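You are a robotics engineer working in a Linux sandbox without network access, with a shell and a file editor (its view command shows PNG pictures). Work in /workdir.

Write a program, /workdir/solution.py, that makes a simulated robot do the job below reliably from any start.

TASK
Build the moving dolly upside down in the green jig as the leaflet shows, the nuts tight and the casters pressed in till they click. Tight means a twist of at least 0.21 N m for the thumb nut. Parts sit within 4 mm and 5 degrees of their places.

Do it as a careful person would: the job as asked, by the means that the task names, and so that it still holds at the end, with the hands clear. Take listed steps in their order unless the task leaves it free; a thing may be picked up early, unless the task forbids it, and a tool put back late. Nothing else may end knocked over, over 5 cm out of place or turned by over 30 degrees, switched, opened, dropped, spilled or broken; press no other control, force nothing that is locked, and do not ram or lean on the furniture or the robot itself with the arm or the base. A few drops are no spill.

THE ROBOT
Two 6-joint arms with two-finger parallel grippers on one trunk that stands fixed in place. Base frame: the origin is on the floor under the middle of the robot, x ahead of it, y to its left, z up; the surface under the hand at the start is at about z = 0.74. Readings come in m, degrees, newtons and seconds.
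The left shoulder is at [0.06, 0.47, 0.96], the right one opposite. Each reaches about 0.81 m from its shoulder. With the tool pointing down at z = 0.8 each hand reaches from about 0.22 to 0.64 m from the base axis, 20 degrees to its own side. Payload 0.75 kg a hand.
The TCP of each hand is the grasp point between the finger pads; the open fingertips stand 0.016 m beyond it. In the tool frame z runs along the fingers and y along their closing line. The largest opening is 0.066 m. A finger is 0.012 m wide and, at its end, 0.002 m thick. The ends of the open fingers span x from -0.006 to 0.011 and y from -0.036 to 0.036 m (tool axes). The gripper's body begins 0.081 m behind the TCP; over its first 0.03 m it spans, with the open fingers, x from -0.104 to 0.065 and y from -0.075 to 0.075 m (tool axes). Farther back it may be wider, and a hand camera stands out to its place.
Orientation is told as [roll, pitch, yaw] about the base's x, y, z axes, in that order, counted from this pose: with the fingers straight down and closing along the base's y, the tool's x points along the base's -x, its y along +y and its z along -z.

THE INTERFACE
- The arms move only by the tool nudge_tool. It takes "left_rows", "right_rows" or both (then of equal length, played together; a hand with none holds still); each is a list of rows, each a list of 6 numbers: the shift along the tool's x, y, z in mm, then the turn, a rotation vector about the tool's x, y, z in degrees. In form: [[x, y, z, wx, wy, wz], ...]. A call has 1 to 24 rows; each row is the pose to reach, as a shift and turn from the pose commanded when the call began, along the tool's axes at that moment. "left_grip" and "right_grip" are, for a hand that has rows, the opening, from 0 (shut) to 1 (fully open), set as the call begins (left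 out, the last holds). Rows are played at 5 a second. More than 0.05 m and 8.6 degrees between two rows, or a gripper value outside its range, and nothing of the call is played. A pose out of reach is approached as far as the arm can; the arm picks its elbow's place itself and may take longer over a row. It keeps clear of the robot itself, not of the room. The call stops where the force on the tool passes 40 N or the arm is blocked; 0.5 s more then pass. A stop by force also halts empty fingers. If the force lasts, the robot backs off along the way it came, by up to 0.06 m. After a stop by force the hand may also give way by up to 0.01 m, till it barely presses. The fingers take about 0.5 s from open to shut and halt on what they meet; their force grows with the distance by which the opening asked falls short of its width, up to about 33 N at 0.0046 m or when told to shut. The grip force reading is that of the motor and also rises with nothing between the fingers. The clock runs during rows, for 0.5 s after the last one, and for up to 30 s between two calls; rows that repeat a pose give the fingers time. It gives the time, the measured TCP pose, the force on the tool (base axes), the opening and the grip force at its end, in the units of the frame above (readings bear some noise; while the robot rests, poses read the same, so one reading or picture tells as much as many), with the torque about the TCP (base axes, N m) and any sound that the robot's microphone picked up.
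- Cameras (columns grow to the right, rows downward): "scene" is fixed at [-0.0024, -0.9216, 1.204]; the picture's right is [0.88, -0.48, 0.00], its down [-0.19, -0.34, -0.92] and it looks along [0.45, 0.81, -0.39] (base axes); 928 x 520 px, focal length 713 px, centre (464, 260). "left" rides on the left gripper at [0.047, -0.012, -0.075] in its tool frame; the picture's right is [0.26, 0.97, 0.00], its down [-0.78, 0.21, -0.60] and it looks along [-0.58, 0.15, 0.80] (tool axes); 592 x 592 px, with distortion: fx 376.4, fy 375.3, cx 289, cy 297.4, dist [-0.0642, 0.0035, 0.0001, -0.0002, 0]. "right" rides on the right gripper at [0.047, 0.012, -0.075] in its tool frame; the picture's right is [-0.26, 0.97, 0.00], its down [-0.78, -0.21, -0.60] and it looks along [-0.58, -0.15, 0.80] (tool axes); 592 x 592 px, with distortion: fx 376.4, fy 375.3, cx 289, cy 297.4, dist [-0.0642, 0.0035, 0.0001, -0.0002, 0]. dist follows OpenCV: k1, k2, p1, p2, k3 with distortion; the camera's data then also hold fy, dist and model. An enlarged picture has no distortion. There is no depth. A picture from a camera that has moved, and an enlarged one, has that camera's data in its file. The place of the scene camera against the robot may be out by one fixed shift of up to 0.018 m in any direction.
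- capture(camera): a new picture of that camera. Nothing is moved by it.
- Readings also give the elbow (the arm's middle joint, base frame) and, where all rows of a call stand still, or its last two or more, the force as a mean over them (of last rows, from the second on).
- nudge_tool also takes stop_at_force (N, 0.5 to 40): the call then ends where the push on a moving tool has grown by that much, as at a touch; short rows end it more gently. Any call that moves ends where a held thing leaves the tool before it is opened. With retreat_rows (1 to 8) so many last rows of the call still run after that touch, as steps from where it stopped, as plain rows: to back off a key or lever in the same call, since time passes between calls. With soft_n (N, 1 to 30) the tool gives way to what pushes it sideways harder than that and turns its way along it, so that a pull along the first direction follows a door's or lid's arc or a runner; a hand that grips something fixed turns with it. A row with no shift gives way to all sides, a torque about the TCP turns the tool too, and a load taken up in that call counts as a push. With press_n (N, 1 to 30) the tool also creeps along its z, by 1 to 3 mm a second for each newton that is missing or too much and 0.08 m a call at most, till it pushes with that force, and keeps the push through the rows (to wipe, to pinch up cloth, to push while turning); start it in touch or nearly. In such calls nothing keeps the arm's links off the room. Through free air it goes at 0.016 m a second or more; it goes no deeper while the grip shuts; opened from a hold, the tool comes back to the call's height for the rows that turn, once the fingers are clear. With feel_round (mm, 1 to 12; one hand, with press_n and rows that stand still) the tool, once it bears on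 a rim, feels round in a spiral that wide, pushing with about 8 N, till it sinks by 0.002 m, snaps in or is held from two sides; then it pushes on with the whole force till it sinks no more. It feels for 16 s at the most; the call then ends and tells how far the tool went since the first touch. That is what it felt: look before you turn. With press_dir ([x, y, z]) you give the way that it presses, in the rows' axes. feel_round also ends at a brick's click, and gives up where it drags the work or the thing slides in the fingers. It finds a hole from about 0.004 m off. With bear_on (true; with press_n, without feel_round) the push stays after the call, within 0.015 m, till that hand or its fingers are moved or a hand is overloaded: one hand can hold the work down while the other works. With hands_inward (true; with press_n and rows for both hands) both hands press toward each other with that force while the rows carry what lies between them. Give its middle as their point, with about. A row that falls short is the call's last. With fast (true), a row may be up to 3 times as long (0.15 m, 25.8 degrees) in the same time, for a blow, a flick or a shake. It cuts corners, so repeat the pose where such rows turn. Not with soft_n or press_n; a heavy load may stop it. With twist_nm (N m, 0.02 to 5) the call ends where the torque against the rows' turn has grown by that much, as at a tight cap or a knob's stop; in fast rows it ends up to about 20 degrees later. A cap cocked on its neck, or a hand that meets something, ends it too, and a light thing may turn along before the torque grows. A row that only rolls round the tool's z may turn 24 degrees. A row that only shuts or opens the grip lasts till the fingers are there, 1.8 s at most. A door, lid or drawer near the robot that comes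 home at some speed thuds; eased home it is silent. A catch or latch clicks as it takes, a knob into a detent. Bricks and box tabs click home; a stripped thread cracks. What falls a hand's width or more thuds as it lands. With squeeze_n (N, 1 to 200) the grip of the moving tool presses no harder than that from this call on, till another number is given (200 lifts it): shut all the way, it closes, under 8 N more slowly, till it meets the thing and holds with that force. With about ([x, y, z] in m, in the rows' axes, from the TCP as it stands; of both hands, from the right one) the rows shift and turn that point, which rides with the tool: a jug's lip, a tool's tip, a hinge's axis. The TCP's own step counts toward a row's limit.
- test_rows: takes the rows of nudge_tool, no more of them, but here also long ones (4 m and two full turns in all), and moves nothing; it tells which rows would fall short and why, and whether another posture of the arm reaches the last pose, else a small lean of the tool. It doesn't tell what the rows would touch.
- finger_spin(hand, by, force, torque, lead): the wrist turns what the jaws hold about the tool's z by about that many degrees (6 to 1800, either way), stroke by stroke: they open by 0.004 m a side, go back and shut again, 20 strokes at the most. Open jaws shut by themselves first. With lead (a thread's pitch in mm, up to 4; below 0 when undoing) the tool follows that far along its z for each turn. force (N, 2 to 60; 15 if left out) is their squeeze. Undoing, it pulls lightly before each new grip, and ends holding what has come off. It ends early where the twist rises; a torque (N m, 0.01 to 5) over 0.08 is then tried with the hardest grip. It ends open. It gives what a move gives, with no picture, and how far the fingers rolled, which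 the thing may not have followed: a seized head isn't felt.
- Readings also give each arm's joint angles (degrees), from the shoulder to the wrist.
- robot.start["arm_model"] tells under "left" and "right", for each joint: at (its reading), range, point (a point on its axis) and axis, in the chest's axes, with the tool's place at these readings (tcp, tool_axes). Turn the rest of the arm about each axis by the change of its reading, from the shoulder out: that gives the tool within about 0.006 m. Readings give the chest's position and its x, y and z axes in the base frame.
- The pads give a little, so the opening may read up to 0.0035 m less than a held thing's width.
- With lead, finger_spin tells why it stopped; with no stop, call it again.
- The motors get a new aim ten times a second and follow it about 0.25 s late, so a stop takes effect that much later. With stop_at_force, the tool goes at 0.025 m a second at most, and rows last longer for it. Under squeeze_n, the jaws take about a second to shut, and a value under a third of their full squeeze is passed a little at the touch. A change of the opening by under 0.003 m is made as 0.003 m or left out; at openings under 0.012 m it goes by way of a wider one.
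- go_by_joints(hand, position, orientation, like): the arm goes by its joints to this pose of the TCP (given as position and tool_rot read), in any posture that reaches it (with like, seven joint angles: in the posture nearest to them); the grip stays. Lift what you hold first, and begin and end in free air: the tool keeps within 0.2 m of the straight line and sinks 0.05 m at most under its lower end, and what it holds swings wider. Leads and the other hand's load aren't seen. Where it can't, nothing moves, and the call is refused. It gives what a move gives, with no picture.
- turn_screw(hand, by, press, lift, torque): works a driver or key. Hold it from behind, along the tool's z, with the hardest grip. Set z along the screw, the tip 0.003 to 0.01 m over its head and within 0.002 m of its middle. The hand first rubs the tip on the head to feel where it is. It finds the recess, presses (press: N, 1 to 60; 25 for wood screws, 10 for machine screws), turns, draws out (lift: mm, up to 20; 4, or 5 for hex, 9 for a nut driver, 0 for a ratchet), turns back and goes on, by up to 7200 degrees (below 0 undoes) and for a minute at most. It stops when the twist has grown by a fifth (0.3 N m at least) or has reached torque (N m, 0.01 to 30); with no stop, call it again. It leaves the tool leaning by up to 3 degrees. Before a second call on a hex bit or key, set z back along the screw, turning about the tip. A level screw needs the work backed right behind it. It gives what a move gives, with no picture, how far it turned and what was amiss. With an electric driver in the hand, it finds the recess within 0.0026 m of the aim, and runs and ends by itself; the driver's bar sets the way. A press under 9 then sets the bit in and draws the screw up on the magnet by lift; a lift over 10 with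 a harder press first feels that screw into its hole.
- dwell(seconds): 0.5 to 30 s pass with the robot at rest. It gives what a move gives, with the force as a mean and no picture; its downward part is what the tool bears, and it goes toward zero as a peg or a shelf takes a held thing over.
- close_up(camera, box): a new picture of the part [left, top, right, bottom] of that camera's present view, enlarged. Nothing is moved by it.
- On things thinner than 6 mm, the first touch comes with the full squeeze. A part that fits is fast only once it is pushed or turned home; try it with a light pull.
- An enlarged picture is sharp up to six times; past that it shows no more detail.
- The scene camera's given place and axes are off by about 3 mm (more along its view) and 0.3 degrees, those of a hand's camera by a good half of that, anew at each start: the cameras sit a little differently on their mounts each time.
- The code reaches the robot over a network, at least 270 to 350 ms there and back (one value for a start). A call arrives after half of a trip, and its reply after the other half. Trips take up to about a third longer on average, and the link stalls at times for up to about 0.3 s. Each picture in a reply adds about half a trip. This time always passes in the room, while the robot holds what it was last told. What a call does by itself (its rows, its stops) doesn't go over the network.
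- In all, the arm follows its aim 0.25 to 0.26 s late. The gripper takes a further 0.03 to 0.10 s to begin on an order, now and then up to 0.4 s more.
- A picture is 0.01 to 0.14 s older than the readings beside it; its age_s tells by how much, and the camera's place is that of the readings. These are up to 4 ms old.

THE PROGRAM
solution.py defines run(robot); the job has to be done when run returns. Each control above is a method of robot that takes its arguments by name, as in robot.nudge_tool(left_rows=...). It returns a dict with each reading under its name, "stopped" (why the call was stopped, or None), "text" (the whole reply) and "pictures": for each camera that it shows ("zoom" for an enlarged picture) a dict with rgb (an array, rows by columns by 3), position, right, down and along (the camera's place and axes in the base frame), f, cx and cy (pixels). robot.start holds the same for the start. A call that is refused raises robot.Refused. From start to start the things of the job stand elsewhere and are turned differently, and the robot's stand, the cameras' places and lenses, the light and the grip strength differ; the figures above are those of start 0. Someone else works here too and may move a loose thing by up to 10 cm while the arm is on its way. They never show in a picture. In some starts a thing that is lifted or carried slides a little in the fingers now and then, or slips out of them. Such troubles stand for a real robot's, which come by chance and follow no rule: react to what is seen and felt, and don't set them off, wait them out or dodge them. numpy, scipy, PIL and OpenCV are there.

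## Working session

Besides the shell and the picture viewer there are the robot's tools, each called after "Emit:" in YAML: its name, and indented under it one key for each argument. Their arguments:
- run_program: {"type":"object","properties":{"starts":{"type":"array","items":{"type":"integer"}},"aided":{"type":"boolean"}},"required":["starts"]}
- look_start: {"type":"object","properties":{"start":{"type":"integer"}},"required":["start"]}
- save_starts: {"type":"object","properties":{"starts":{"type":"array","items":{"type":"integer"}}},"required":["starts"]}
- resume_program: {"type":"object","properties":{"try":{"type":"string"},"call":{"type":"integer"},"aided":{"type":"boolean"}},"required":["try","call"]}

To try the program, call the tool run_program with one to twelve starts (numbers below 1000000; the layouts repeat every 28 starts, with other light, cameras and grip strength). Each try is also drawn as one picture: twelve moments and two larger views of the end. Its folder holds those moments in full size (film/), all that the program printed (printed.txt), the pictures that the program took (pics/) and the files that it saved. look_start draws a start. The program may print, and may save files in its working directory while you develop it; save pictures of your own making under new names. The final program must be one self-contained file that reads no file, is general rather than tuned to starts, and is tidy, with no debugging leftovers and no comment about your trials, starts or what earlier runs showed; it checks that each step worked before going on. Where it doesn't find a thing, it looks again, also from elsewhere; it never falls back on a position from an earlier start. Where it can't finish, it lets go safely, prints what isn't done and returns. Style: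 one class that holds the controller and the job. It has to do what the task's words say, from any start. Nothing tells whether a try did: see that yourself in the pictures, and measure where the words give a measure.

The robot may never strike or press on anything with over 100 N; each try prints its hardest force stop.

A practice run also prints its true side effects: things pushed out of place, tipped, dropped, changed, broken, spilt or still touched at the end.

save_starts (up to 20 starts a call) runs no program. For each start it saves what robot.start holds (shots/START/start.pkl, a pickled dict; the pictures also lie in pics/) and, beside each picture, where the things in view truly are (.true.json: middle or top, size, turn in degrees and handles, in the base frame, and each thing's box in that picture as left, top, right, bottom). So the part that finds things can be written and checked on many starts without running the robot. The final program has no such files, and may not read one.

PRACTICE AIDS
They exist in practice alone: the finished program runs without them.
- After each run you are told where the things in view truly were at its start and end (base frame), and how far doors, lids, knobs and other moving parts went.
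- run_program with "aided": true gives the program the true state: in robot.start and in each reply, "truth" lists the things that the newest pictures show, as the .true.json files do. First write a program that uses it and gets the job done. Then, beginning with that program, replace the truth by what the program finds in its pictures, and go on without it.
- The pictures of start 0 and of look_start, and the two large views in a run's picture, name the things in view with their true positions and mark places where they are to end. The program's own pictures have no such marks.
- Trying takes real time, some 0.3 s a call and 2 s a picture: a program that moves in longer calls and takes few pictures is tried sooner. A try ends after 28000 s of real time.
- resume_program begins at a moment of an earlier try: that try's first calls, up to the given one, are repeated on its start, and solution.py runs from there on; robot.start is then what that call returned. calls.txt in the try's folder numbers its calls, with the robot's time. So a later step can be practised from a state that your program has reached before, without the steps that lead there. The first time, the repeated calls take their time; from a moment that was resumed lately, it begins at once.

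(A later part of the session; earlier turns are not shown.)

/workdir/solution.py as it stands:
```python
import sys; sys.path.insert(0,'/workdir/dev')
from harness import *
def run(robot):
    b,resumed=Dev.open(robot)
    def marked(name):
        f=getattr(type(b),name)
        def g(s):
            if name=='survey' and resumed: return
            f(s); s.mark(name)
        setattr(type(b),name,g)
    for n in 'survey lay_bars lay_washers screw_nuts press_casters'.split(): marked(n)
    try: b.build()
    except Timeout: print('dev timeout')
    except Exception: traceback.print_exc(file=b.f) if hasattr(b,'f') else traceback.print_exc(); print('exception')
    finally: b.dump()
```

Emit:
run_program:
  starts: [0,1,2,3,5,6,7,8,10,11]

```text
start 0: the program ran to its end; ended at 1937 s after 937 calls; force stops 0; side effects: none; picture: runs/032_start0/film.png
truly, at the start (base frame, m): middle slat middle [0.624, -0.06, 0.759], turned 1.0 degrees; carpeted rail middle [0.405, -0.306, 0.767], turned -90.0 degrees; long board middle [0.455, 0.131, 0.749], turned -2.0 degrees; carpeted rail middle [0.486, 0.363, 0.767], turned 132.0 degrees; long board middle [0.465, 0.214, 0.749], turned 1.0 degrees; washer middle [0.377, -0.494, 0.753], turned -87.0 degrees; washer middle [0.42, -0.493, 0.757], turned -90.0 degrees; washer middle [0.48, -0.493, 0.757], turned -90.0 degrees; washer middle [0.54, -0.493, 0.757], turned -90.0 degrees; thumb nut middle [0.28, -0.166, 0.747], turned -126.0 degrees; caster middle [0.276, -0.386, 0.755], turned -15.0 degrees; thumb nut middle [0.717, -0.346, 0.747], turned -111.0 degrees; caster middle [0.407, -0.217, 0.771], turned 116.0 degrees; thumb nut middle [0.267, -0.259, 0.747], turned 3.0 degrees; caster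 middle [0.602, -0.494, 0.755], turned 164.0 degrees; thumb nut middle [0.642, -0.36, 0.747], turned 75.0 degrees
truly, at the end (base frame, m): middle slat middle [0.445, -0.077, 0.771], turned 90.0 degrees; carpeted rail middle [0.446, -0.177, 0.779], turned -90.0 degrees; long board middle [0.523, -0.077, 0.783], turned -89.0 degrees; carpeted rail middle [0.444, 0.022, 0.779], turned 90.0 degrees; long board middle [0.367, -0.077, 0.783], turned 91.0 degrees; washer middle [0.366, 0.021, 0.793], turned 13.0 degrees; washer middle [0.369, -0.177, 0.793], turned -113.0 degrees; washer middle [0.524, -0.178, 0.793], turned -90.0 degrees; washer middle [0.521, 0.023, 0.793], turned 3.0 degrees; thumb nut middle [0.522, 0.022, 0.801], turned 94.0 degrees; caster middle [0.366, 0.061, 0.808], turned -90.0 degrees; thumb nut middle [0.368, -0.177, 0.801], turned -142.0 degrees; caster middle [0.526, -0.222, 0.808], turned -91.0 degrees; thumb nut middle [0.366, 0.022, 0.801], turned -76.0 degrees; caster middle [0.368, -0.223, 0.808], turned -91.0 degrees; thumb nut middle [0.524, -0.177, 0.801], turned 64.0 degrees
/workdir/dev/job.py:1565: UserWarning: Gimbal lock detected. Setting third angle to zero since it is not possible to uniquely determine all angles.
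  self.note("fetch", thing.kind, arm.name, grip, width, ends[0])

start 1: the program ran to its end; ended at 620 s after 283 calls; force stops 5, the hardest at 40 N; side effects: none; picture: runs/032_start1/film.png
truly, at the start (base frame, m): middle slat middle [0.625, -0.126, 0.759], turned -3.0 degrees; carpeted rail middle [0.379, -0.32, 0.767], turned -90.0 degrees; long board middle [0.495, 0.145, 0.749], turned 1.0 degrees; carpeted rail middle [0.514, 0.36, 0.767], turned 51.0 degrees; long board middle [0.473, 0.223, 0.749], turned 2.0 degrees; washer middle [0.36, -0.493, 0.757], turned -90.0 degrees; washer middle [0.42, -0.493, 0.757], turned -90.0 degrees; washer middle [0.48, -0.493, 0.757], turned -90.0 degrees; washer middle [0.524, -0.495, 0.753], turned -90.0 degrees; thumb nut middle [0.63, -0.283, 0.747], turned -17.0 degrees; caster middle [0.545, -0.293, 0.755], turned -92.0 degrees; thumb nut middle [0.429, -0.443, 0.747], turned 120.0 degrees; caster middle [0.284, -0.465, 0.755], turned -34.0 degrees; thumb nut middle [0.62, -0.494, 0.747], turned 113.0 degrees; caster middle [0.622, -0.389, 0.755], turned -4.0 degrees; thumb nut middle [0.533, -0.454, 0.747], turned 163.0 degrees
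truly, at the end (base frame, m): middle slat middle [0.444, -0.078, 0.771], turned -90.0 degrees; carpeted rail middle [0.445, -0.177, 0.779], turned -90.0 degrees; long board middle [0.455, 0.266, 0.763], turned -24.0 degrees; carpeted rail middle [0.446, 0.022, 0.779], turned 90.0 degrees; long board middle [0.473, 0.219, 0.749], turned 0.0 degrees; washer middle [0.36, -0.493, 0.757], turned -90.0 degrees; washer middle [0.42, -0.493, 0.757], turned -90.0 degrees; washer middle [0.48, -0.493, 0.757], turned -90.0 degrees; washer middle [0.524, -0.495, 0.753], turned -90.0 degrees; thumb nut middle [0.63, -0.283, 0.747], turned -17.0 degrees; caster middle [0.545, -0.293, 0.755], turned -92.0 degrees; thumb nut middle [0.429, -0.443, 0.747], turned 120.0 degrees; caster middle [0.284, -0.465, 0.755], turned -34.0 degrees; thumb nut middle [0.62, -0.494, 0.747], turned 113.0 degrees; caster middle [0.622, -0.389, 0.755], turned -4.0 degrees; thumb nut middle [0.533, -0.454, 0.747], turned 163.0 degrees
Stopped because the board is not where it was. Not done: the rails, the slat and the boards; the washers; the nuts; the casters; the last check.

start 2: the program ran to its end; ended at 1934 s after 895 calls; force stops 0; side effects: none; picture: runs/032_start2/film.png
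truly, at the start (base frame, m): middle slat middle [0.628, -0.096, 0.759], turned -177.0 degrees; carpeted rail middle [0.387, -0.32, 0.767], turned -83.0 degrees; long board middle [0.419, 0.115, 0.749], turned 179.0 degrees; carpeted rail middle [0.43, 0.383, 0.767], turned -108.0 degrees; long board middle [0.581, 0.245, 0.749], turned -11.0 degrees; washer middle [0.36, -0.493, 0.757], turned -90.0 degrees; washer middle [0.42, -0.491, 0.757], turned -88.0 degrees; washer middle [0.48, -0.493, 0.757], turned -90.0 degrees; washer middle [0.54, -0.493, 0.757], turned -90.0 degrees; thumb nut middle [0.625, -0.325, 0.747], turned 60.0 degrees; caster middle [0.292, -0.237, 0.755], turned 155.0 degrees; thumb nut middle [0.636, -0.251, 0.747], turned -74.0 degrees; caster middle [0.278, -0.423, 0.755], turned 162.0 degrees; thumb nut middle [0.529, -0.336, 0.747], turned 64.0 degrees; caster middle [0.594, -0.447, 0.755], turned 49.0 degrees; thumb nut middle [0.713, -0.507, 0.747], turned -4.0 degrees
truly, at the end (base frame, m): middle slat middle [0.446, -0.077, 0.771], turned -90.0 degrees; carpeted rail middle [0.445, -0.177, 0.779], turned -90.0 degrees; long board middle [0.523, -0.078, 0.783], turned 91.0 degrees; carpeted rail middle [0.445, 0.022, 0.779], turned 89.0 degrees; long board middle [0.367, -0.077, 0.783], turned -90.0 degrees; washer middle [0.367, 0.023, 0.793], turned -165.0 degrees; washer middle [0.367, -0.177, 0.793], turned -74.0 degrees; washer middle [0.523, -0.177, 0.793], turned -15.0 degrees; washer middle [0.522, 0.022, 0.793], turned -88.0 degrees; thumb nut middle [0.523, -0.178, 0.801], turned 62.0 degrees; caster middle [0.522, 0.06, 0.808], turned -90.0 degrees; thumb nut middle [0.523, 0.022, 0.801], turned -113.0 degrees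; caster middle [0.367, 0.062, 0.808], turned -90.0 degrees; thumb nut middle [0.367, 0.023, 0.801], turned 65.0 degrees; caster middle [0.525, -0.224, 0.808], turned -90.0 degrees; thumb nut middle [0.367, -0.177, 0.801], turned 62.0 degrees

start 3: the program ran to its end; ended at 2719 s after 1179 calls; force stops 0; side effects: dolly caster1 wheel is still touched; picture: runs/032_start3/film.png
truly, at the start (base frame, m): middle slat middle [0.621, -0.078, 0.759], turned 0.0 degrees; carpeted rail middle [0.405, -0.306, 0.767], turned -90.0 degrees; long board middle [0.464, 0.135, 0.749], turned -7.0 degrees; carpeted rail middle [0.525, 0.321, 0.767], turned -81.0 degrees; long board middle [0.46, 0.225, 0.749], turned 0.0 degrees; washer middle [0.36, -0.493, 0.757], turned -90.0 degrees; washer middle [0.42, -0.492, 0.757], turned -88.0 degrees; washer middle [0.497, -0.496, 0.753], turned -91.0 degrees; washer middle [0.54, -0.493, 0.757], turned -90.0 degrees; thumb nut middle [0.711, -0.48, 0.747], turned -73.0 degrees; caster middle [0.281, -0.39, 0.755], turned 147.0 degrees; thumb nut middle [0.615, -0.287, 0.747], turned 118.0 degrees; caster middle [0.286, -0.475, 0.755], turned -119.0 degrees; thumb nut middle [0.594, -0.346, 0.747], turned -89.0 degrees; caster middle [0.698, -0.367, 0.755], turned 39.0 degrees; thumb nut middle [0.637, -0.464, 0.747], turned 82.0 degrees
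truly, at the end (base frame, m): middle slat middle [0.445, -0.077, 0.771], turned 90.0 degrees; carpeted rail middle [0.446, -0.177, 0.78], turned -90.0 degrees; long board middle [0.523, -0.077, 0.783], turned -90.0 degrees; carpeted rail middle [0.445, 0.023, 0.779], turned -90.0 degrees; long board middle [0.367, -0.077, 0.783], turned -90.0 degrees; washer middle [0.366, 0.023, 0.793], turned -150.0 degrees; washer middle [0.368, -0.177, 0.793], turned -1.0 degrees; washer middle [0.524, -0.177, 0.793], turned -48.0 degrees; washer middle [0.523, 0.022, 0.793], turned 20.0 degrees; thumb nut middle [0.368, -0.177, 0.801], turned -81.0 degrees; caster middle [0.367, 0.061, 0.808], turned -90.0 degrees; thumb nut middle [0.523, 0.023, 0.801], turned 138.0 degrees; thumb nut middle [0.367, 0.023, 0.801], turned -80.0 degrees; caster middle [0.524, -0.223, 0.808], turned -91.0 degrees; thumb nut middle [0.524, -0.177, 0.801], turned 100.0 degrees; caster middle [0.522, 0.061, 0.808], turned -90.0 degrees
/workdir/dev/job.py:1565: UserWarning: Gimbal lock detected. Setting third angle to zero since it is not possible to uniquely determine all angles.
  self.note("fetch", thing.kind, arm.name, grip, width, ends[0])
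dev timeout

start 5: the program ran to its end; ended at 2074 s after 937 calls; force stops 0; side effects: none; picture: runs/032_start5/film.png
truly, at the start (base frame, m): middle slat middle [0.626, -0.053, 0.759], turned 0.0 degrees; carpeted rail middle [0.406, -0.295, 0.767], turned -86.0 degrees; long board middle [0.483, 0.14, 0.749], turned -2.0 degrees; carpeted rail middle [0.385, 0.303, 0.767], turned 93.0 degrees; long board middle [0.469, 0.221, 0.749], turned 0.0 degrees; washer middle [0.36, -0.493, 0.757], turned -90.0 degrees; washer middle [0.436, -0.494, 0.753], turned -88.0 degrees; washer middle [0.48, -0.493, 0.757], turned -90.0 degrees; washer middle [0.522, -0.498, 0.753], turned -86.0 degrees; thumb nut middle [0.557, -0.289, 0.747], turned -9.0 degrees; caster middle [0.288, -0.375, 0.755], turned -49.0 degrees; thumb nut middle [0.617, -0.218, 0.747], turned -33.0 degrees; caster middle [0.547, -0.439, 0.755], turned -108.0 degrees; thumb nut middle [0.326, -0.53, 0.747], turned -125.0 degrees; caster middle [0.689, -0.492, 0.755], turned -3.0 degrees; thumb nut middle [0.298, -0.451, 0.747], turned 177.0 degrees
truly, at the end (base frame, m): middle slat middle [0.445, -0.077, 0.771], turned 90.0 degrees; carpeted rail middle [0.446, -0.177, 0.779], turned -90.0 degrees; long board middle [0.523, -0.077, 0.783], turned -89.0 degrees; carpeted rail middle [0.444, 0.022, 0.779], turned -90.0 degrees; long board middle [0.367, -0.077, 0.783], turned -90.0 degrees; washer middle [0.365, 0.023, 0.793], turned 89.0 degrees; washer middle [0.367, -0.177, 0.793], turned -56.0 degrees; washer middle [0.521, 0.023, 0.793], turned -118.0 degrees; washer middle [0.523, -0.176, 0.793], turned -46.0 degrees; thumb nut middle [0.366, 0.023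, 0.801], turned 26.0 degrees; caster middle [0.366, 0.061, 0.808], turned -89.0 degrees; thumb nut middle [0.522, 0.022, 0.801], turned 20.0 degrees; caster middle [0.524, -0.223, 0.808], turned -90.0 degrees; thumb nut middle [0.368, -0.177, 0.801], turned -146.0 degrees; caster middle [0.367, -0.223, 0.808], turned -90.0 degrees; thumb nut middle [0.524, -0.177, 0.801], turned 101.0 degrees
truly, parts that move: first dolly wheel turns from 0 (shut) to 360 (open) degrees: -0 at the start, -1.8 to 0.7 on the way, -1.6 at the end; second dolly wheel turns from 0 (shut) to 360 (open) degrees: -0.9 at the start, -0.9 to -0.9 on the way, -0.9 at the end; fourth dolly wheel turns from 0 (shut) to 360 (open) degrees: -0 at the start, -0 to 0.3 on the way, 0.3 at the end; third dolly wheel turns from 0 (shut) to 360 (open) degrees: -0 at the start, -0 to -0 on the way, -0 at the end

start 6: the program ran to its end; ended at 1200 s after 578 calls; force stops 0; side effects: none; picture: runs/032_start6/film.png
truly, at the start (base frame, m): middle slat middle [0.622, -0.071, 0.759], turned 5.0 degrees; carpeted rail middle [0.401, -0.314, 0.767], turned -90.0 degrees; long board middle [0.438, 0.137, 0.749], turned -5.0 degrees; carpeted rail middle [0.456, 0.333, 0.767], turned -75.0 degrees; long board middle [0.475, 0.228, 0.749], turned -3.0 degrees; washer middle [0.36, -0.493, 0.757], turned -90.0 degrees; washer middle [0.42, -0.493, 0.757], turned -90.0 degrees; washer middle [0.48, -0.493, 0.757], turned -90.0 degrees; washer middle [0.524, -0.497, 0.753], turned -85.0 degrees; thumb nut middle [0.732, -0.37, 0.747], turned 28.0 degrees; caster middle [0.363, -0.225, 0.771], turned 78.0 degrees; thumb nut middle [0.605, -0.226, 0.747], turned 179.0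 degrees; caster middle [0.637, -0.488, 0.755], turned 75.0 degrees; thumb nut middle [0.419, -0.444, 0.747], turned 129.0 degrees; caster middle [0.516, -0.44, 0.755], turned -98.0 degrees; thumb nut middle [0.62, -0.306, 0.747], turned -50.0 degrees
truly, at the end (base frame, m): middle slat middle [0.445, -0.078, 0.771], turned -90.0 degrees; carpeted rail middle [0.445, -0.178, 0.779], turned -90.0 degrees; long board middle [0.523, -0.078, 0.783], turned -90.0 degrees; carpeted rail middle [0.446, 0.021, 0.779], turned 90.0 degrees; long board middle [0.368, -0.079, 0.783], turned -90.0 degrees; washer middle [0.36, -0.493, 0.757], turned -90.0 degrees; washer middle [0.42, -0.493, 0.757], turned -90.0 degrees; washer middle [0.525, 0.024, 0.804], turned -52.0 degrees; washer middle [0.524, -0.497, 0.753], turned -85.0 degrees; thumb nut middle [0.732, -0.37, 0.747], turned 28.0 degrees; caster middle [0.414, -0.395, 0.776], turned 45.0 degrees; thumb nut middle [0.605, -0.226, 0.747], turned 179.0 degrees; caster middle [0.637, -0.488, 0.755], turned 75.0 degrees; thumb nut middle [0.419, -0.444, 0.747], turned 129.0 degrees; caster middle [0.516, -0.44, 0.755], turned -98.0 degrees; thumb nut middle [0.62, -0.306, 0.747], turned -50.0 degrees
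Stopped because the washer is not where it was. Not done: the washers; the nuts; the casters; the last check.

start 7: the program ran to its end; ended at 318 s after 133 calls; force stops 0; side effects: none; picture: runs/032_start7/film.png
truly, at the start (base frame, m): middle slat middle [0.596, -0.033, 0.759], turned 2.0 degrees; carpeted rail middle [0.375, -0.302, 0.767], turned -83.0 degrees; long board middle [0.433, 0.144, 0.749], turned 3.0 degrees; carpeted rail middle [0.5, 0.34, 0.767], turned 87.0 degrees; long board middle [0.551, 0.252, 0.749], turned 2.0 degrees; washer middle [0.376, -0.497, 0.753], turned -97.0 degrees; washer middle [0.42, -0.493, 0.757], turned -90.0 degrees; washer middle [0.48, -0.493, 0.757], turned -90.0 degrees; washer middle [0.54, -0.493, 0.757], turned -90.0 degrees; thumb nut middle [0.561, -0.454, 0.747], turned -36.0 degrees; caster middle [0.306, -0.507, 0.756], turned 158.0 degrees; thumb nut middle [0.455, -0.46, 0.747], turned 100.0 degrees; caster middle [0.554, -0.262, 0.755], turned 69.0 degrees; thumb nut middle [0.57, -0.529, 0.747], turned 174.0 degrees; caster middle [0.351, -0.45, 0.76], turned -141.0 degrees; thumb nut middle [0.559, -0.33, 0.747], turned 60.0 degrees
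truly, at the end (base frame, m): middle slat middle [0.596, -0.033, 0.759], turned 2.0 degrees; carpeted rail middle [0.444, -0.177, 0.779], turned -90.0 degrees; long board middle [0.433, 0.144, 0.749], turned 3.0 degrees; carpeted rail middle [0.5, 0.34, 0.767], turned 87.0 degrees; long board middle [0.551, 0.252, 0.749], turned 2.0 degrees; washer middle [0.376, -0.497, 0.753], turned -97.0 degrees; washer middle [0.42, -0.493, 0.757], turned -90.0 degrees; washer middle [0.48, -0.493, 0.757], turned -90.0 degrees; washer middle [0.54, -0.493, 0.757], turned -90.0 degrees; thumb nut middle [0.561, -0.454, 0.747], turned -36.0 degrees; caster middle [0.306, -0.507, 0.756], turned 158.0 degrees; thumb nut middle [0.455, -0.46, 0.747], turned 100.0 degrees; caster middle [0.554, -0.262, 0.755], turned 69.0 degrees; thumb nut middle [0.57, -0.529, 0.747], turned 174.0 degrees; caster middle [0.351, -0.45, 0.76], turned -142.0 degrees; thumb nut middle [0.559, -0.33, 0.747], turned 60.0 degrees
Stopped because no arm can take the slat where it has to go. Not done: the rails, the slat and the boards; the washers; the nuts; the casters; the last check.

start 8: the program ran to its end; ended at 2701 s after 1333 calls; force stops 0; side effects: dolly caster3 is still touched; picture: runs/032_start8/film.png
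truly, at the start (base frame, m): middle slat middle [0.624, -0.057, 0.759], turned 4.0 degrees; carpeted rail middle [0.405, -0.306, 0.767], turned -90.0 degrees; long board middle [0.482, 0.142, 0.749], turned -3.0 degrees; carpeted rail middle [0.392, 0.322, 0.767], turned -88.0 degrees; long board middle [0.48, 0.233, 0.749], turned 5.0 degrees; washer middle [0.36, -0.493, 0.757], turned -90.0 degrees; washer middle [0.42, -0.493, 0.757], turned -90.0 degrees; washer middle [0.464, -0.492, 0.753], turned -85.0 degrees; washer middle [0.523, -0.494, 0.753], turned -93.0 degrees; thumb nut middle [0.714, -0.327, 0.747], turned 53.0 degrees; caster middle [0.287, -0.143, 0.755], turned -43.0 degrees; thumb nut middle [0.61, -0.275, 0.747], turned 38.0 degrees; caster middle [0.475, -0.215, 0.771], turned 98.0 degrees; thumb nut middle [0.609, -0.453, 0.747], turned 157.0 degrees; caster middle [0.702, -0.502, 0.755], turned 38.0 degrees; thumb nut middle [0.447, -0.445, 0.747], turned -102.0 degrees
truly, at the end (base frame, m): middle slat middle [0.446, -0.077, 0.771], turned -90.0 degrees; carpeted rail middle [0.446, -0.177, 0.78], turned -90.0 degrees; long board middle [0.523, -0.078, 0.783], turned -89.0 degrees; carpeted rail middle [0.444, 0.022, 0.779], turned 90.0 degrees; long board middle [0.367, -0.078, 0.783], turned 91.0 degrees; washer middle [0.366, 0.023, 0.793], turned 105.0 degrees; washer middle [0.368, -0.176, 0.793], turned -91.0 degrees; washer middle [0.524, -0.177, 0.793], turned -124.0 degrees; washer middle [0.522, 0.021, 0.793], turned 105.0 degrees; thumb nut middle [0.524, -0.177, 0.801], turned 34.0 degrees; caster middle [0.521, 0.061, 0.808], turned -90.0 degrees; thumb nut middle [0.522, 0.022, 0.801], turned -43.0 degrees; caster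 middle [0.366, 0.061, 0.808], turned -91.0 degrees; thumb nut middle [0.368, -0.177, 0.801], turned -153.0 degrees; caster middle [0.702, -0.502, 0.755], turned 38.0 degrees; thumb nut middle [0.366, 0.023, 0.801], turned 172.0 degrees
dev timeout

start 10: the program ran to its end; ended at 782 s after 394 calls; force stops 0; side effects: none; picture: runs/032_start10/film.png
truly, at the start (base frame, m): middle slat middle [0.61, -0.028, 0.759], turned -2.0 degrees; carpeted rail middle [0.378, -0.335, 0.767], turned 89.0 degrees; long board middle [0.493, 0.133, 0.749], turned 1.0 degrees; carpeted rail middle [0.434, 0.318, 0.767], turned 95.0 degrees; long board middle [0.505, 0.227, 0.749], turned -176.0 degrees; washer middle [0.36, -0.493, 0.757], turned -90.0 degrees; washer middle [0.42, -0.493, 0.757], turned -90.0 degrees; washer middle [0.496, -0.491, 0.753], turned -95.0 degrees; washer middle [0.54, -0.492, 0.76], turned -41.0 degrees; thumb nut middle [0.732, -0.398, 0.747], turned -110.0 degrees; caster middle [0.561, -0.298, 0.755], turned 120.0 degrees; thumb nut middle [0.331, -0.269, 0.747], turned 61.0 degrees; caster middle [0.462, -0.258, 0.755], turned 28.0 degrees; thumb nut middle [0.657, -0.375, 0.747], turned 142.0 degrees; caster middle [0.676, -0.49, 0.755], turned 117.0 degrees; thumb nut middle [0.266, -0.17, 0.747], turned -174.0 degrees
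truly, at the end (base frame, m): middle slat middle [0.446, -0.078, 0.771], turned 90.0 degrees; carpeted rail middle [0.446, -0.178, 0.779], turned 90.0 degrees; long board middle [0.524, -0.077, 0.783], turned -90.0 degrees; carpeted rail middle [0.446, 0.022, 0.779], turned -90.0 degrees; long board middle [0.368, -0.079, 0.783], turned 90.0 degrees; washer middle [0.368, 0.022, 0.793], turned 175.0 degrees; washer middle [0.524, 0.023, 0.793], turned -156.0 degrees; washer middle [0.496, -0.491, 0.753], turned -95.0 degrees; washer middle [0.54, -0.492, 0.76], turned -41.0 degrees; thumb nut middle [0.732, -0.398, 0.747], turned -110.0 degrees; caster middle [0.561, -0.298, 0.755], turned 120.0 degrees; thumb nut middle [0.331, -0.269, 0.747], turned 61.0 degrees; caster middle [0.462, -0.258, 0.755], turned 28.0 degrees; thumb nut middle [0.657, -0.375, 0.747], turned 142.0 degrees; caster middle [0.676, -0.49, 0.755], turned 117.0 degrees; thumb nut middle [0.266, -0.17, 0.747], turned -174.0 degrees
Stopped because the fingers missed the washer. Not done: the washers; the nuts; the casters; the last check.

start 11: the program ran to its end; ended at 1127 s after 543 calls; force stops 0; side effects: none; picture: runs/032_start11/film.png
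truly, at the start (base frame, m): middle slat middle [0.612, -0.16, 0.759], turned -1.0 degrees; carpeted rail middle [0.444, -0.314, 0.767], turned -92.0 degrees; long board middle [0.476, 0.144, 0.749], turned 4.0 degrees; carpeted rail middle [0.454, 0.323, 0.767], turned 94.0 degrees; long board middle [0.474, 0.242, 0.749], turned 0.0 degrees; washer middle [0.36, -0.493, 0.757], turned -90.0 degrees; washer middle [0.42, -0.493, 0.757], turned -90.0 degrees; washer middle [0.48, -0.493, 0.757], turned -90.0 degrees; washer middle [0.541, -0.493, 0.757], turned -82.0 degrees; thumb nut middle [0.618, -0.472, 0.747], turned 153.0 degrees; caster middle [0.269, -0.352, 0.755], turned -52.0 degrees; thumb nut middle [0.651, -0.391, 0.747], turned 51.0 degrees; caster middle [0.304, -0.503, 0.755], turned 161.0 degrees; thumb nut middle [0.405, -0.456, 0.747], turned 147.0 degrees; caster middle [0.516, -0.484, 0.765], turned -101.0 degrees; thumb nut middle [0.749, -0.405, 0.747], turned -6.0 degrees
truly, at the end (base frame, m): middle slat middle [0.444, -0.077, 0.771], turned -90.0 degrees; carpeted rail middle [0.444, -0.177, 0.779], turned -90.0 degrees; long board middle [0.522, -0.077, 0.783], turned -90.0 degrees; carpeted rail middle [0.445, 0.022, 0.779], turned -90.0 degrees; long board middle [0.367, -0.078, 0.783], turned -90.0 degrees; washer middle [0.367, 0.021, 0.793], turned 170.0 degrees; washer middle [0.366, -0.178, 0.793], turned -56.0 degrees; washer middle [0.522, -0.177, 0.793], turned -15.0 degrees; washer middle [0.523, 0.023, 0.793], turned 25.0 degrees; thumb nut middle [0.618, -0.472, 0.747], turned 153.0 degrees; caster middle [0.269, -0.352, 0.755], turned -52.0 degrees; thumb nut middle [0.703, -0.364, 0.747], turned -47.0 degrees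; caster middle [0.304, -0.503, 0.755], turned 161.0 degrees; thumb nut middle [0.405, -0.456, 0.747], turned 147.0 degrees; caster middle [0.625, -0.426, 0.755], turned -63.0 degrees; thumb nut middle [0.84, -0.43, 0.747], turned -10.0 degrees
Stopped because no arm can take the nut where it has to go. Not done: the nuts; the casters; the last check.
```

```bash
cd /workdir; cat > dev/sm <<'EOF'
#!/bin/bash
# sm RUNNO : one-line-per-event summary
for d in /workdir/runs/$1_start*; do echo "== $(basename $d)"; grep -E 'TROUBLE|DONE|MARK|Error|clear|heard' $d/log.txt | sed -E 's/^ *([0-9]+) +([0-9]+)\.[0-9] c[0-9]+ +/\1|\2 /; s/>> [a-z_]+ heard: /~/; s/TROUBLE /!/; s/ call [0-9]+//; s/DONE /+/; s/(was stopped: ).*hand\): /\1/; s/the //g' | cut -c1-70 | awk -v ORS='; ' '{ if ($2 ~ /^\+/ || $2 ~ /^~/) print $2; else print }'; echo; done
EOF
chmod +x dev/sm; dev/sm 032
```

```text
== 032_start0
64|131 MARK survey; 64|131 clear caster False True True; +rail; +slat; +rail; +board; +board; 254|482 MARK lay_bars; +washer; +washer; +washer; +washer; 336|626 MARK lay_washers; +nut; +nut; +nut; +nut; 586|1293 MARK screw_nuts; 597|1322 !caster has slipped; ~snap; +caster; ~snap; +caster; ~snap; +caster; ~snap; +caster; 926|1909 MARK press_casters; 
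== 032_start1
64|133 MARK survey; +rail; +slat; 108|223 clear board True False False; 119|251 !board has slipped; 145|305 !rail is not where it was; 156|334 !rail is not where it was; +rail; 197|423 !board is not where it was; 211|455 !left arm was stopped: force on tool passed its limit at 40 N ; 225|487 !left arm was stopped: force on tool passed its limit at 40 N ; 239|518 !left arm was stopped: force on tool passed its limit at 40 N ; 253|549 !left arm was stopped: force on tool passed its limit at 40 N ; 267|580 !left arm was stopped: force on tool passed its limit at 40 N ; 278|608 !board is not where it was; 
== 032_start10
64|132 MARK survey; +rail; +slat; +rail; +board; +board; 230|457 MARK lay_bars; +washer; +washer; 293|580 !fingers missed washer; 309|612 !fingers missed washer; 325|643 !fingers missed washer; 341|676 !fingers missed washer; 357|708 !fingers missed washer; 373|739 !fingers missed washer; 389|771 !fingers missed washer; 
== 032_start11
64|136 MARK survey; +rail; +slat; 186|369 !rail does not go in; +rail; 272|545 !board does not go down; +board; +board; 346|685 MARK lay_bars; 346|685 clear caster True False False; +washer; +washer; +washer; +washer; 466|902 MARK lay_washers; 469|913 !nut is not where it was; 478|935 !no arm can take nut where it has to go; 486|961 !fingers missed nut; 494|978 !no arm can take nut where it has to go; 504|1005 !no arm can take nut where it has to go; 504|1005 !no arm can take nut where it has to go; 513|1034 !no arm can take nut where it has to go; 522|1060 !no arm can take nut where it has to go; 531|1086 !no arm can take nut where it has to go; 540|1113 !no arm can take nut where it has to go; 
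== 032_start2
64|135 MARK survey; +rail; +slat; +rail; 211|401 !board is not where it was; +board; +board; 284|543 MARK lay_bars; +washer; +washer; +washer; +washer; 365|687 MARK lay_washers; +nut; +nut; +nut; +nut; 618|1377 MARK screw_nuts; ~snap; +caster; ~snap; +caster; 746|1631 !caster has slipped; ~snap; +caster; ~snap; +caster; 884|1906 MARK press_casters; 
== 032_start3
64|138 MARK survey; +rail; +slat; +rail; +board; +board; 256|512 MARK lay_bars; +washer; +washer; +washer; +washer; 361|701 MARK lay_washers; +nut; +nut; +nut; +nut; 592|1371 MARK screw_nuts; ~snap; +caster; ~snap; +caster; ~snap; +caster; ~thud; 878|1922 !right arm was stopped: held thing left tool; commanded pose ; 944|2063 !a caster is not to be found; 1011|2226 !a caster is not to be found; 1030|2300 !caster is not where it was; 1096|2454 !a caster is not to be found; 1163|2636 !a caster is not to be found; 
== 032_start5
64|137 MARK survey; +rail; +slat; +rail; +board; +board; 256|507 MARK lay_bars; +washer; +washer; +washer; +washer; 340|670 MARK lay_washers; +nut; +nut; +nut; +nut; 592|1389 MARK screw_nuts; ~snap; +caster; ~snap; +caster; ~snap; +caster; 874|1939 !caster is not where it was; ~snap; +caster; 926|2045 MARK press_casters; 
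== 032_start6
64|137 MARK survey; 64|137 clear caster False True False; +rail; 203|414 !slat does not go in; 293|573 !slat does not go in; +slat; +rail; +board; +board; 441|867 MARK lay_bars; 476|935 !washer has slipped; 521|1040 !washer is not where it was; 532|1070 !washer is not where it was; 543|1100 !washer is not where it was; 553|1130 !washer is not where it was; 563|1157 !washer is not where it was; 573|1187 !washer is not where it was; 
== 032_start7
65|136 MARK survey; +rail; 85|184 !no arm can take slat where it has to go; 94|207 !no arm can take slat where it has to go; 101|227 !no arm can take slat where it has to go; 109|248 !no arm can take slat where it has to go; 117|269 !no arm can take slat where it has to go; 124|288 !no arm can take slat where it has to go; 132|310 !no arm can take slat where it has to go; 
== 032_start8
64|137 MARK survey; 64|137 clear caster False True True; 85|194 !rail is not where it was; +rail; 116|250 !no arm can take slat where it has to go; 124|272 !no arm can take slat where it has to go; +slat; +rail; +board; +board; 274|564 MARK lay_bars; +washer; +washer; +washer; +washer; 353|719 MARK lay_washers; +nut; 492|1137 !right arm was stopped: held thing left tool; commanded pose ; 507|1172 !right arm was stopped: held thing left tool; commanded pose ; 522|1208 !right arm was stopped: held thing left tool; commanded pose ; 537|1244 !right arm was stopped: held thing left tool; commanded pose ; +nut; +nut; +nut; 667|1564 MARK screw_nuts; ~snap; 761|1740 !caster does not lie in its place; +caster; ~snap; +caster; 881|1957 !caster does not go in; 949|2066 !caster does not go in; 1102|2319 !caster does not go in; 1255|2573 !caster does not go in; 1323|2683 !caster does not go in; 
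```

View /workdir/runs/032_start2/film.png

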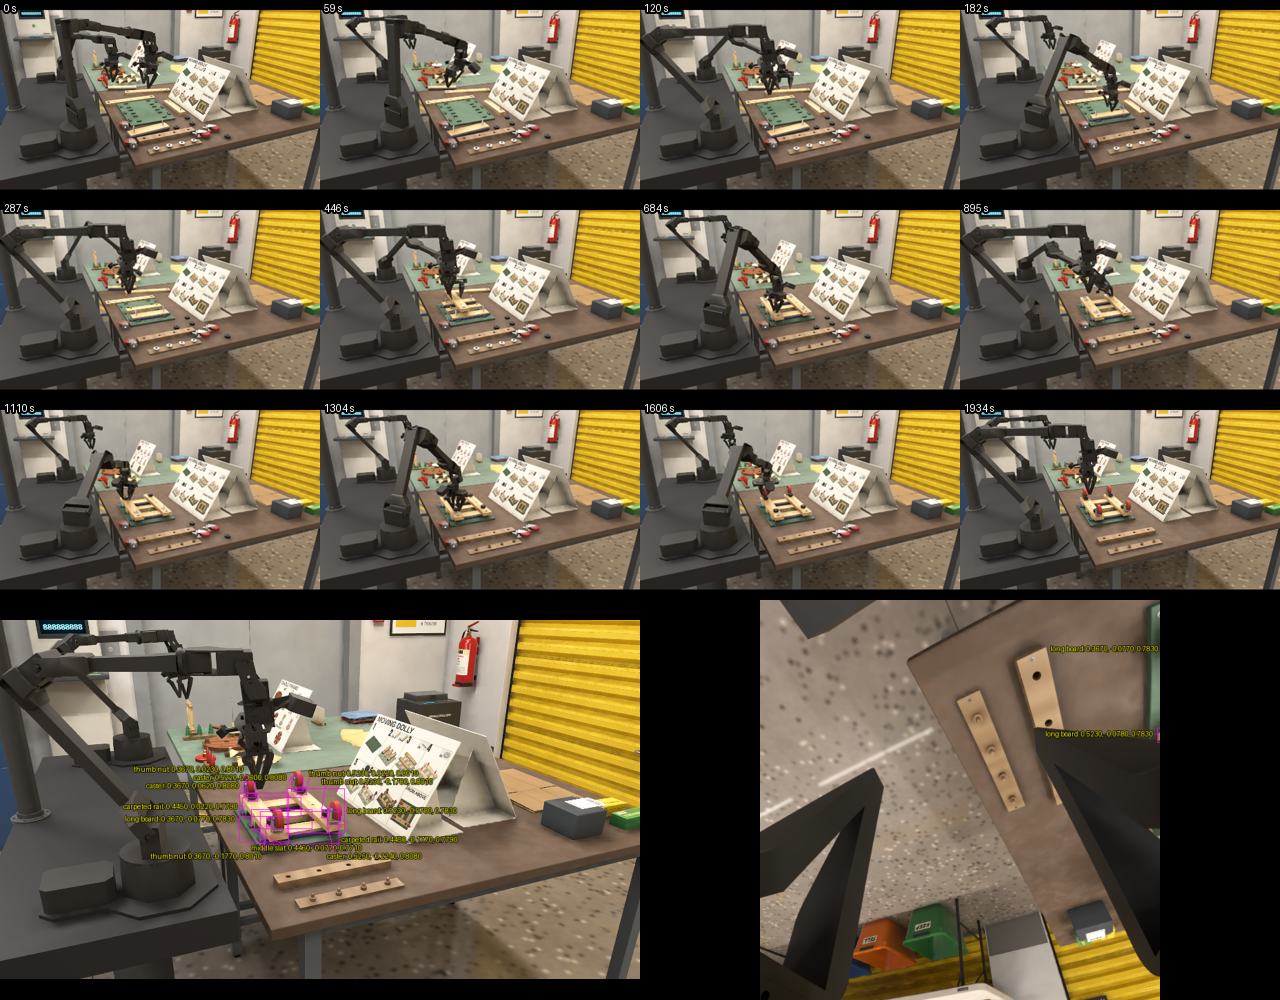

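```bash
cd /workdir; cp solution.py /tmp/sol_032.py; cp -r dev/src dev/src_032; W=165 dev/lg 032_start1 | grep -v -E 'follow|jig|adjust' | sed -n '3,24p;48,105p'
```

```text
64 133s leaflet <249.1 -9.0 0.2 | 0.3 0.3 -0.5> 0.76
64 133s board <49.7 222.9 -0.3 | 0.0 -0.0 1.0> 0.81
64 133s board <27.8 301.0 -0.6 | 0.7 0.0 2.4> 0.74
64 133s rack <4.5 -319.8 -0.1 | -0.2 -0.0 -0.0> 0.74
64 133s rail <-66.7 -242.0 -0.6 | -0.2 0.1 0.2> 0.68
64 133s rail <94.4 222.1 -1.2 | -1.1 -0.1 1.0> 0.53
64 133s slat <180.6 -48.5 -0.7 | -0.3 -0.1 87.2> 0.71
64 133s holder <4.2 -414.5 0.1 | -0.2 0.0 -0.0> 0.52
64 133s caster <173.3 -295.3 15.9 | 92.8 -0.4 -4.1> 0.67
64 133s caster <115.8 -212.1 15.6 | 92.8 -0.5 -91.6> 0.67
64 133s caster <285.4 -277.3 15.0 | 92.2 -0.9 -16.6> 0.63
64 133s caster <-156.0 -371.5 15.4 | 92.4 0.2 -33.9> 0.61
64 133s nut <174.4 -416.4 7.8 | 0.2 0.0 -12.1> 0.72
64 133s nut <-16.7 -365.2 6.9 | -0.0 -0.1 -8.8> 0.71
64 133s nut <184.6 -205.5 7.3 | 1.1 -0.0 0.7> 0.71
64 133s nut <87.4 -376.1 7.2 | 0.2 -0.5 -0.6> 0.69
64 133s washer <34.1 -414.7 16.1 | 0.3 -0.4 -0.0> 0.76
64 133s washer <-26.0 -414.7 16.0 | -0.3 0.4 -0.0> 0.75
64 133s washer <-85.7 -414.7 16.4 | 0.3 0.1 0.0> 0.65
64 133s washer <78.3 -416.8 13.0 | 8.5 -19.9 -1.5> 0.64
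64 133s MARK survey call 64
64 133s plans 0.01 0.01
99 210s held slat 39.40 0.63 271 <2.3 0.0 18.0 | 2.6 -1.7 -0.1> [1.7 0.6 1.4 | 2.49 -1.63 -0.13]
99 210s over [2.3 1.0 5.5 | 2.74 -1.70 -0.08]
103 216s held slat 39.40 0.65 274 <-0.1 0.0 14.9 | 0.4 -0.7 0.0> [0.4 0.1 0.4 | 0.43 -0.62 -0.09]
103 216s over [-0.1 1.0 2.5 | 0.50 -0.70 0.03]
105 218s held slat 39.40 0.66 272 <0.3 0.9 14.0 | 0.5 -0.3 0.5> [0.2 0.1 0.1 | 0.38 0.09 -0.00]
105 218s over [0.3 1.9 1.6 | 0.58 -0.22 0.52]
108 223s refit slat 0.76 260 <0.1 0.4 12.4 | 0.3 -0.1 0.4> [-0.2 -0.5 -1.6 | -0.16 0.12 -0.09]
108 223s offset 0.60 259 [-0.5 -0.6 0.5 | -0.11 -0.01 -0.04]
108 223s laid slat [0.5 1.0 -0.1 | 0.42 -0.13 0.46]
108 223s DONE slat
108 223s clear board True False False
108 223s plans 9.47 9.47
108 223s fetch board left <3.0 1.7 26.9 | -174.0 0.0 -180.0> 50.00 <79.3 379.8 0.0 | 0.0 0.0 0.0>
111 237s refit board 0.81 147 <49.8 223.0 -0.3 | 0.0 0.0 1.0> [0.1 0.1 -0.0 | -0.04 0.05 -0.03]
115 245s closed 50.20 33.30 [0.7 0.8 -0.1 | -0.16 -0.11 -0.07]
117 247s held board 50.20 0.80 385 <46.0 228.6 20.0 | 0.9 -0.1 1.0> [0.5 -0.7 -0.6 | -0.26 -1.23 0.35]
117 247s bring 0.02 <113.2 373.7 0.0 | 0.0 0.0 0.0>
119 251s held board 49.90 0.34 380 <116.0 372.5 46.3 | -2.7 -4.1 -1.0> [-0.1 -1.4 -1.6 | -2.41 -3.39 -1.57]
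119 251s TROUBLE the board has slipped
127 267s near board 0.23 <118.0 349.7 46.9 | 0.4 8.3 -2.7>
127 267s locate board 0.37 <128.3 346.7 0.9 | 0.4 1.0 175.0>
127 267s locate board 0.58 <108.5 350.8 17.9 | 3.4 5.6 175.8>
127 267s plans 0.00 0.00
127 267s fetch board left <-3.0 0.0 23.0 | 180.0 0.0 -0.0> 50.00 <176.4 380.6 0.0 | 0.0 0.0 150.0>
129 276s refit board 0.67 319 <109.6 351.2 17.8 | 3.4 5.7 175.7> [1.1 0.4 -0.1 | -0.03 -0.13 -0.09]
133 284s closed 51.50 33.10 [-0.1 0.8 -0.8 | -0.31 -0.06 0.12]
135 286s held board 51.20 0.79 392 <107.2 353.4 38.3 | -4.9 4.9 175.3> [0.5 0.9 -1.2 | 8.13 -0.78 0.43]
135 286s bring 0.07 <-0.3 383.3 0.0 | 0.0 0.0 180.0>
137 289s held board 50.20 0.40 398 <-3.1 385.7 33.1 | -2.9 4.1 -179.8> [-1.3 1.4 2.2 | 2.90 -4.23 0.25]
142 297s near board 0.00 <1.1 363.1 0.1 | -1.7 -1.1 -177.4>
142 297s plans 0.58 0.58
142 297s fetch rail left <-5.7 0.0 22.2 | 180.0 -10.0 -0.0> 56.00 <0.0 100.0 12.0 | 0.0 0.0 0.0>
145 305s refit rail 0.02 337 <93.8 223.4 -1.2 | -1.1 0.1 1.8> [-0.6 1.3 0.0 | -0.06 0.17 0.80]
145 305s TROUBLE the rail is not where it was
154 327s near rail 0.00 None
154 327s locate rail 0.47 <8.5 298.9 0.3 | 0.6 0.3 0.5>
154 327s locate rail 0.47 <16.9 299.4 1.5 | -2.2 -1.0 -179.5>
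154 327s plans 0.73 0.73
154 327s fetch rail left <-2.7 0.0 23.1 | 180.0 20.0 180.0> 56.00 <0.0 100.0 12.0 | 0.0 0.0 0.0>
156 334s refit rail 0.35 328 <16.1 300.0 1.6 | -2.3 -1.7 179.9> [-0.9 0.6 0.1 | 0.08 0.68 -0.52]
156 334s TROUBLE the rail is not where it was
165 355s near rail 0.36 <19.9 298.2 -1.8 | 0.4 -0.9 -179.6>
165 355s locate rail 0.39 <-18.3 355.3 -0.1 | -0.6 0.9 172.4>
165 355s locate rail 0.39 <-18.3 355.3 -0.1 | -0.6 0.9 172.4>
171 374s near rail 0.37 <19.1 298.6 -4.6 | -3.2 2.6 -178.6>
171 374s locate rail 0.64 <70.0 438.0 -0.7 | 0.0 0.1 141.5>
171 374s plans 1.56 1.56
171 374s fetch rail left <14.8 -0.0 23.3 | 180.0 10.0 -0.0> 56.00 <0.0 100.0 12.0 | 0.0 0.0 0.0>
173 379s refit rail 0.70 295 <70.3 437.7 -1.0 | -0.2 0.3 141.5> [0.3 -0.3 -0.3 | 0.10 -0.25 0.02]
177 387s closed 55.50 32.60 [-1.3 0.1 -0.4 | 0.08 -0.17 -0.10]
179 389s held rail 55.50 0.77 308 <65.4 439.9 21.6 | -0.3 -2.9 141.8> [1.1 0.0 -0.9 | 1.72 1.84 0.03]
179 389s bring 0.08 <0.0 100.0 12.0 | 0.0 0.0 180.0>
181 394s held rail 55.50 0.73 438 <-2.6 100.8 40.9 | 1.7 -0.7 179.8> [-0.0 -0.4 0.3 | -2.01 0.36 0.04]
181 394s offset 0.61 151 [-0.1 -0.5 0.3 | -0.02 0.09 -0.07]
185 400s held rail 55.50 0.76 331 <-1.7 99.1 16.9 | -1.2 -2.0 180.0> [-1.5 0.3 -0.8 | 1.41 2.08 -0.04]
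185 400s over [-1.5 -0.3 4.6 | 1.27 1.87 0.03]
189 406s held rail 55.50 0.73 335 <-0.1 100.4 14.1 | 0.4 -0.6 -180.0> [-0.7 -0.2 -0.0 | -0.62 0.74 -0.06]
189 406s over [0.1 1.0 1.8 | -0.41 0.55 0.09]
```

```bash
cd /workdir; ctx(){ W=${W:-160} dev/lg $1 | grep -v -E 'follow|jig|adjust' | grep -E -B$3 -A$4 "$2" | head -${5:-40}; }; declare -f ctx > dev/ctx.sh; ctx 032_start0 'has slipped' 6 10; echo; ctx 032_start2 'has slipped' 5 8; echo; ctx 032_start3 thud 9 8
```

```text
586 1293s fetch caster right <15.8 12.0 43.6 | 90.0 90.0 0.0> 50.00 <-38.9 -222.4 16.5 | 93.5 0.0 60.0>
589 1307s refit caster 0.68 414 <127.3 -164.3 18.5 | 92.9 1.6 -15.1> [1.0 0.5 2.9 | 1.35 -0.22 -0.06]
593 1315s closed 48.40 33.00 [0.6 -0.7 0.3 | 0.24 -0.09 -0.00]
595 1317s held caster 48.40 0.60 518 <126.0 -164.2 41.7 | 92.6 1.9 -15.5> [-0.4 0.0 -1.2 | -0.11 -0.15 -0.56]
595 1317s bring 0.06 <-67.8 -192.7 16.5 | 93.5 0.0 60.0>
597 1322s held caster 48.40 0.28 521 <-67.1 -189.6 48.1 | 92.1 -0.1 56.5> [-0.1 3.0 -0.4 | -0.76 -1.15 -3.38]
597 1322s TROUBLE the caster has slipped
605 1342s refit caster 0.18 856 <-68.0 -190.7 47.0 | 94.6 -0.8 56.6> [-1.0 1.9 -1.5 | 1.09 0.65 -3.25]
605 1342s near caster 0.35 <-67.6 -185.6 34.5 | 103.2 2.3 50.1>
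605 1342s locate caster 0.70 <-65.4 -185.0 16.1 | 93.1 -0.7 48.8>
605 1342s plans inf 13.31
605 1342s fetch caster right <2.1 17.8 9.6 | 172.7 -44.8 -84.8> 35.00 <-79.0 142.0 59.0 | 0.0 0.0 180.0>
608 1354s refit caster 0.65 276 <-65.2 -185.2 16.5 | 93.3 -0.6 48.5> [0.1 -0.2 0.5 | 0.08 0.18 -0.33]
612 1362s closed 34.00 33.10 [-0.1 -0.0 0.7 | 0.08 0.03 0.00]
614 1365s held caster 34.00 0.58 448 <-66.0 -184.5 45.8 | 93.3 -0.8 49.6> [-0.9 -0.3 0.3 | 0.40 -0.20 1.23]
614 1365s bring 0.95 <-79.0 142.0 59.0 | 0.0 0.0 180.0>
617 1376s held caster 34.00 0.57 448 <-79.9 140.1 88.7 | -0.2 -0.5 179.8> [-0.3 0.2 -0.0 | 0.25 0.47 0.01]

738 1613s plans inf 12.78
738 1613s fetch caster right <13.1 12.0 39.4 | 90.0 -24.0 0.0> 50.00 <96.7 -199.2 16.5 | 93.5 0.0 -30.0>
740 1620s refit caster 0.67 343 <135.2 -362.0 16.7 | 93.1 0.1 49.6> [0.5 -0.1 1.3 | 0.81 0.86 0.03]
744 1628s closed 48.00 32.60 [-2.3 -0.4 -0.3 | 0.21 0.10 -0.12]
746 1631s held caster 48.00 0.11 340 <125.2 -362.9 39.3 | 101.0 7.3 50.3> [-4.8 -0.6 -0.6 | -0.43 9.75 0.13]
746 1631s TROUBLE the caster has slipped
755 1654s refit caster 0.17 847 <129.5 -364.1 41.5 | 99.7 4.3 54.1> [-0.5 -1.8 1.6 | 0.86 6.92 4.14]
755 1654s near caster 0.17 <129.5 -364.1 41.5 | 99.7 4.3 54.1>
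755 1654s locate caster 0.66 <139.4 -384.2 16.7 | 92.5 -0.2 86.6>
755 1654s plans inf 10.81
755 1654s fetch caster right <1.6 14.0 9.0 | -90.0 84.8 -180.0> 35.00 <-64.0 -234.2 16.5 | 93.5 0.0 75.0>
757 1661s refit caster 0.64 329 <139.6 -384.1 17.1 | 92.6 -0.1 86.5> [0.2 0.1 0.4 | -0.08 0.17 -0.02]
761 1669s closed 34.20 32.90 [-0.0 0.0 0.7 | -0.03 -0.08 -0.00]
763 1671s held caster 34.20 0.60 295 <137.3 -384.8 41.4 | 94.6 -0.2 86.8> [0.2 -0.8 0.6 | 0.21 1.14 0.22]

863 1893s held caster 33.30 0.68 302 <9.0 -220.0 44.1 | 94.1 -1.5 -121.5> [0.4 -0.6 0.4 | -0.94 -0.64 -1.29]
863 1893s bring 1.22 <-78.6 -142.4 59.0 | 0.0 0.0 -105.0>
866 1900s held caster 33.30 0.69 300 <-77.4 -144.1 92.9 | 0.6 -0.4 -104.9> [0.6 -0.3 -0.2 | -0.31 -0.31 -0.02]
866 1900s offset 0.50 345 [0.2 1.2 1.3 | 0.24 0.14 0.02]
870 1907s held caster 33.30 0.69 302 <-77.3 -141.2 68.3 | -6.5 -1.3 -103.5> [-1.0 -0.1 0.5 | -0.25 6.36 1.70]
870 1907s over [1.1 -0.1 8.0 | 0.12 6.44 1.44]
874 1914s held caster 32.50 0.68 330 <-78.9 -140.9 68.7 | -4.2 -2.9 -104.7> [-0.7 -0.4 0.9 | -1.86 4.58 0.44]
874 1914s over [-0.5 0.3 8.4 | -1.93 4.62 0.17]
877 1921s   >> nudge_tool stopped in row 6 (right hand): the held thing left the tool; the commanded pose is now the measured one
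878 1922s   >> go_by_joints heard: thud
878 1922s TROUBLE the right arm was stopped: stopped in row 6 (right hand): the held thing left the tool; the commanded pose is now the measured one
886 1939s refit caster 0.07 862 <-78.3 -143.7 65.1 | -1.8 -3.5 -104.3> [-0.8 -3.1 -0.3 | -3.64 2.27 0.71]
886 1939s near caster 0.07 <-78.3 -143.7 65.1 | -1.8 -3.5 -104.3>
886 1939s locate caster 0.07 <-78.3 -143.7 65.1 | -1.8 -3.5 -104.3>
886 1939s locate caster 0.07 <-78.3 -143.7 65.1 | -1.8 -3.5 -104.3>
893 1958s refit caster 0.07 862 <-78.3 -143.7 65.1 | -1.8 -3.5 -104.3> [-0.8 -3.1 -0.3 | -3.64 2.27 0.71]
893 1958s near caster 0.07 <-78.3 -143.7 65.1 | -1.8 -3.5 -104.3>
893 1958s locate caster 0.07 <-78.3 -143.7 65.1 | -1.8 -3.5 -104.3>
```

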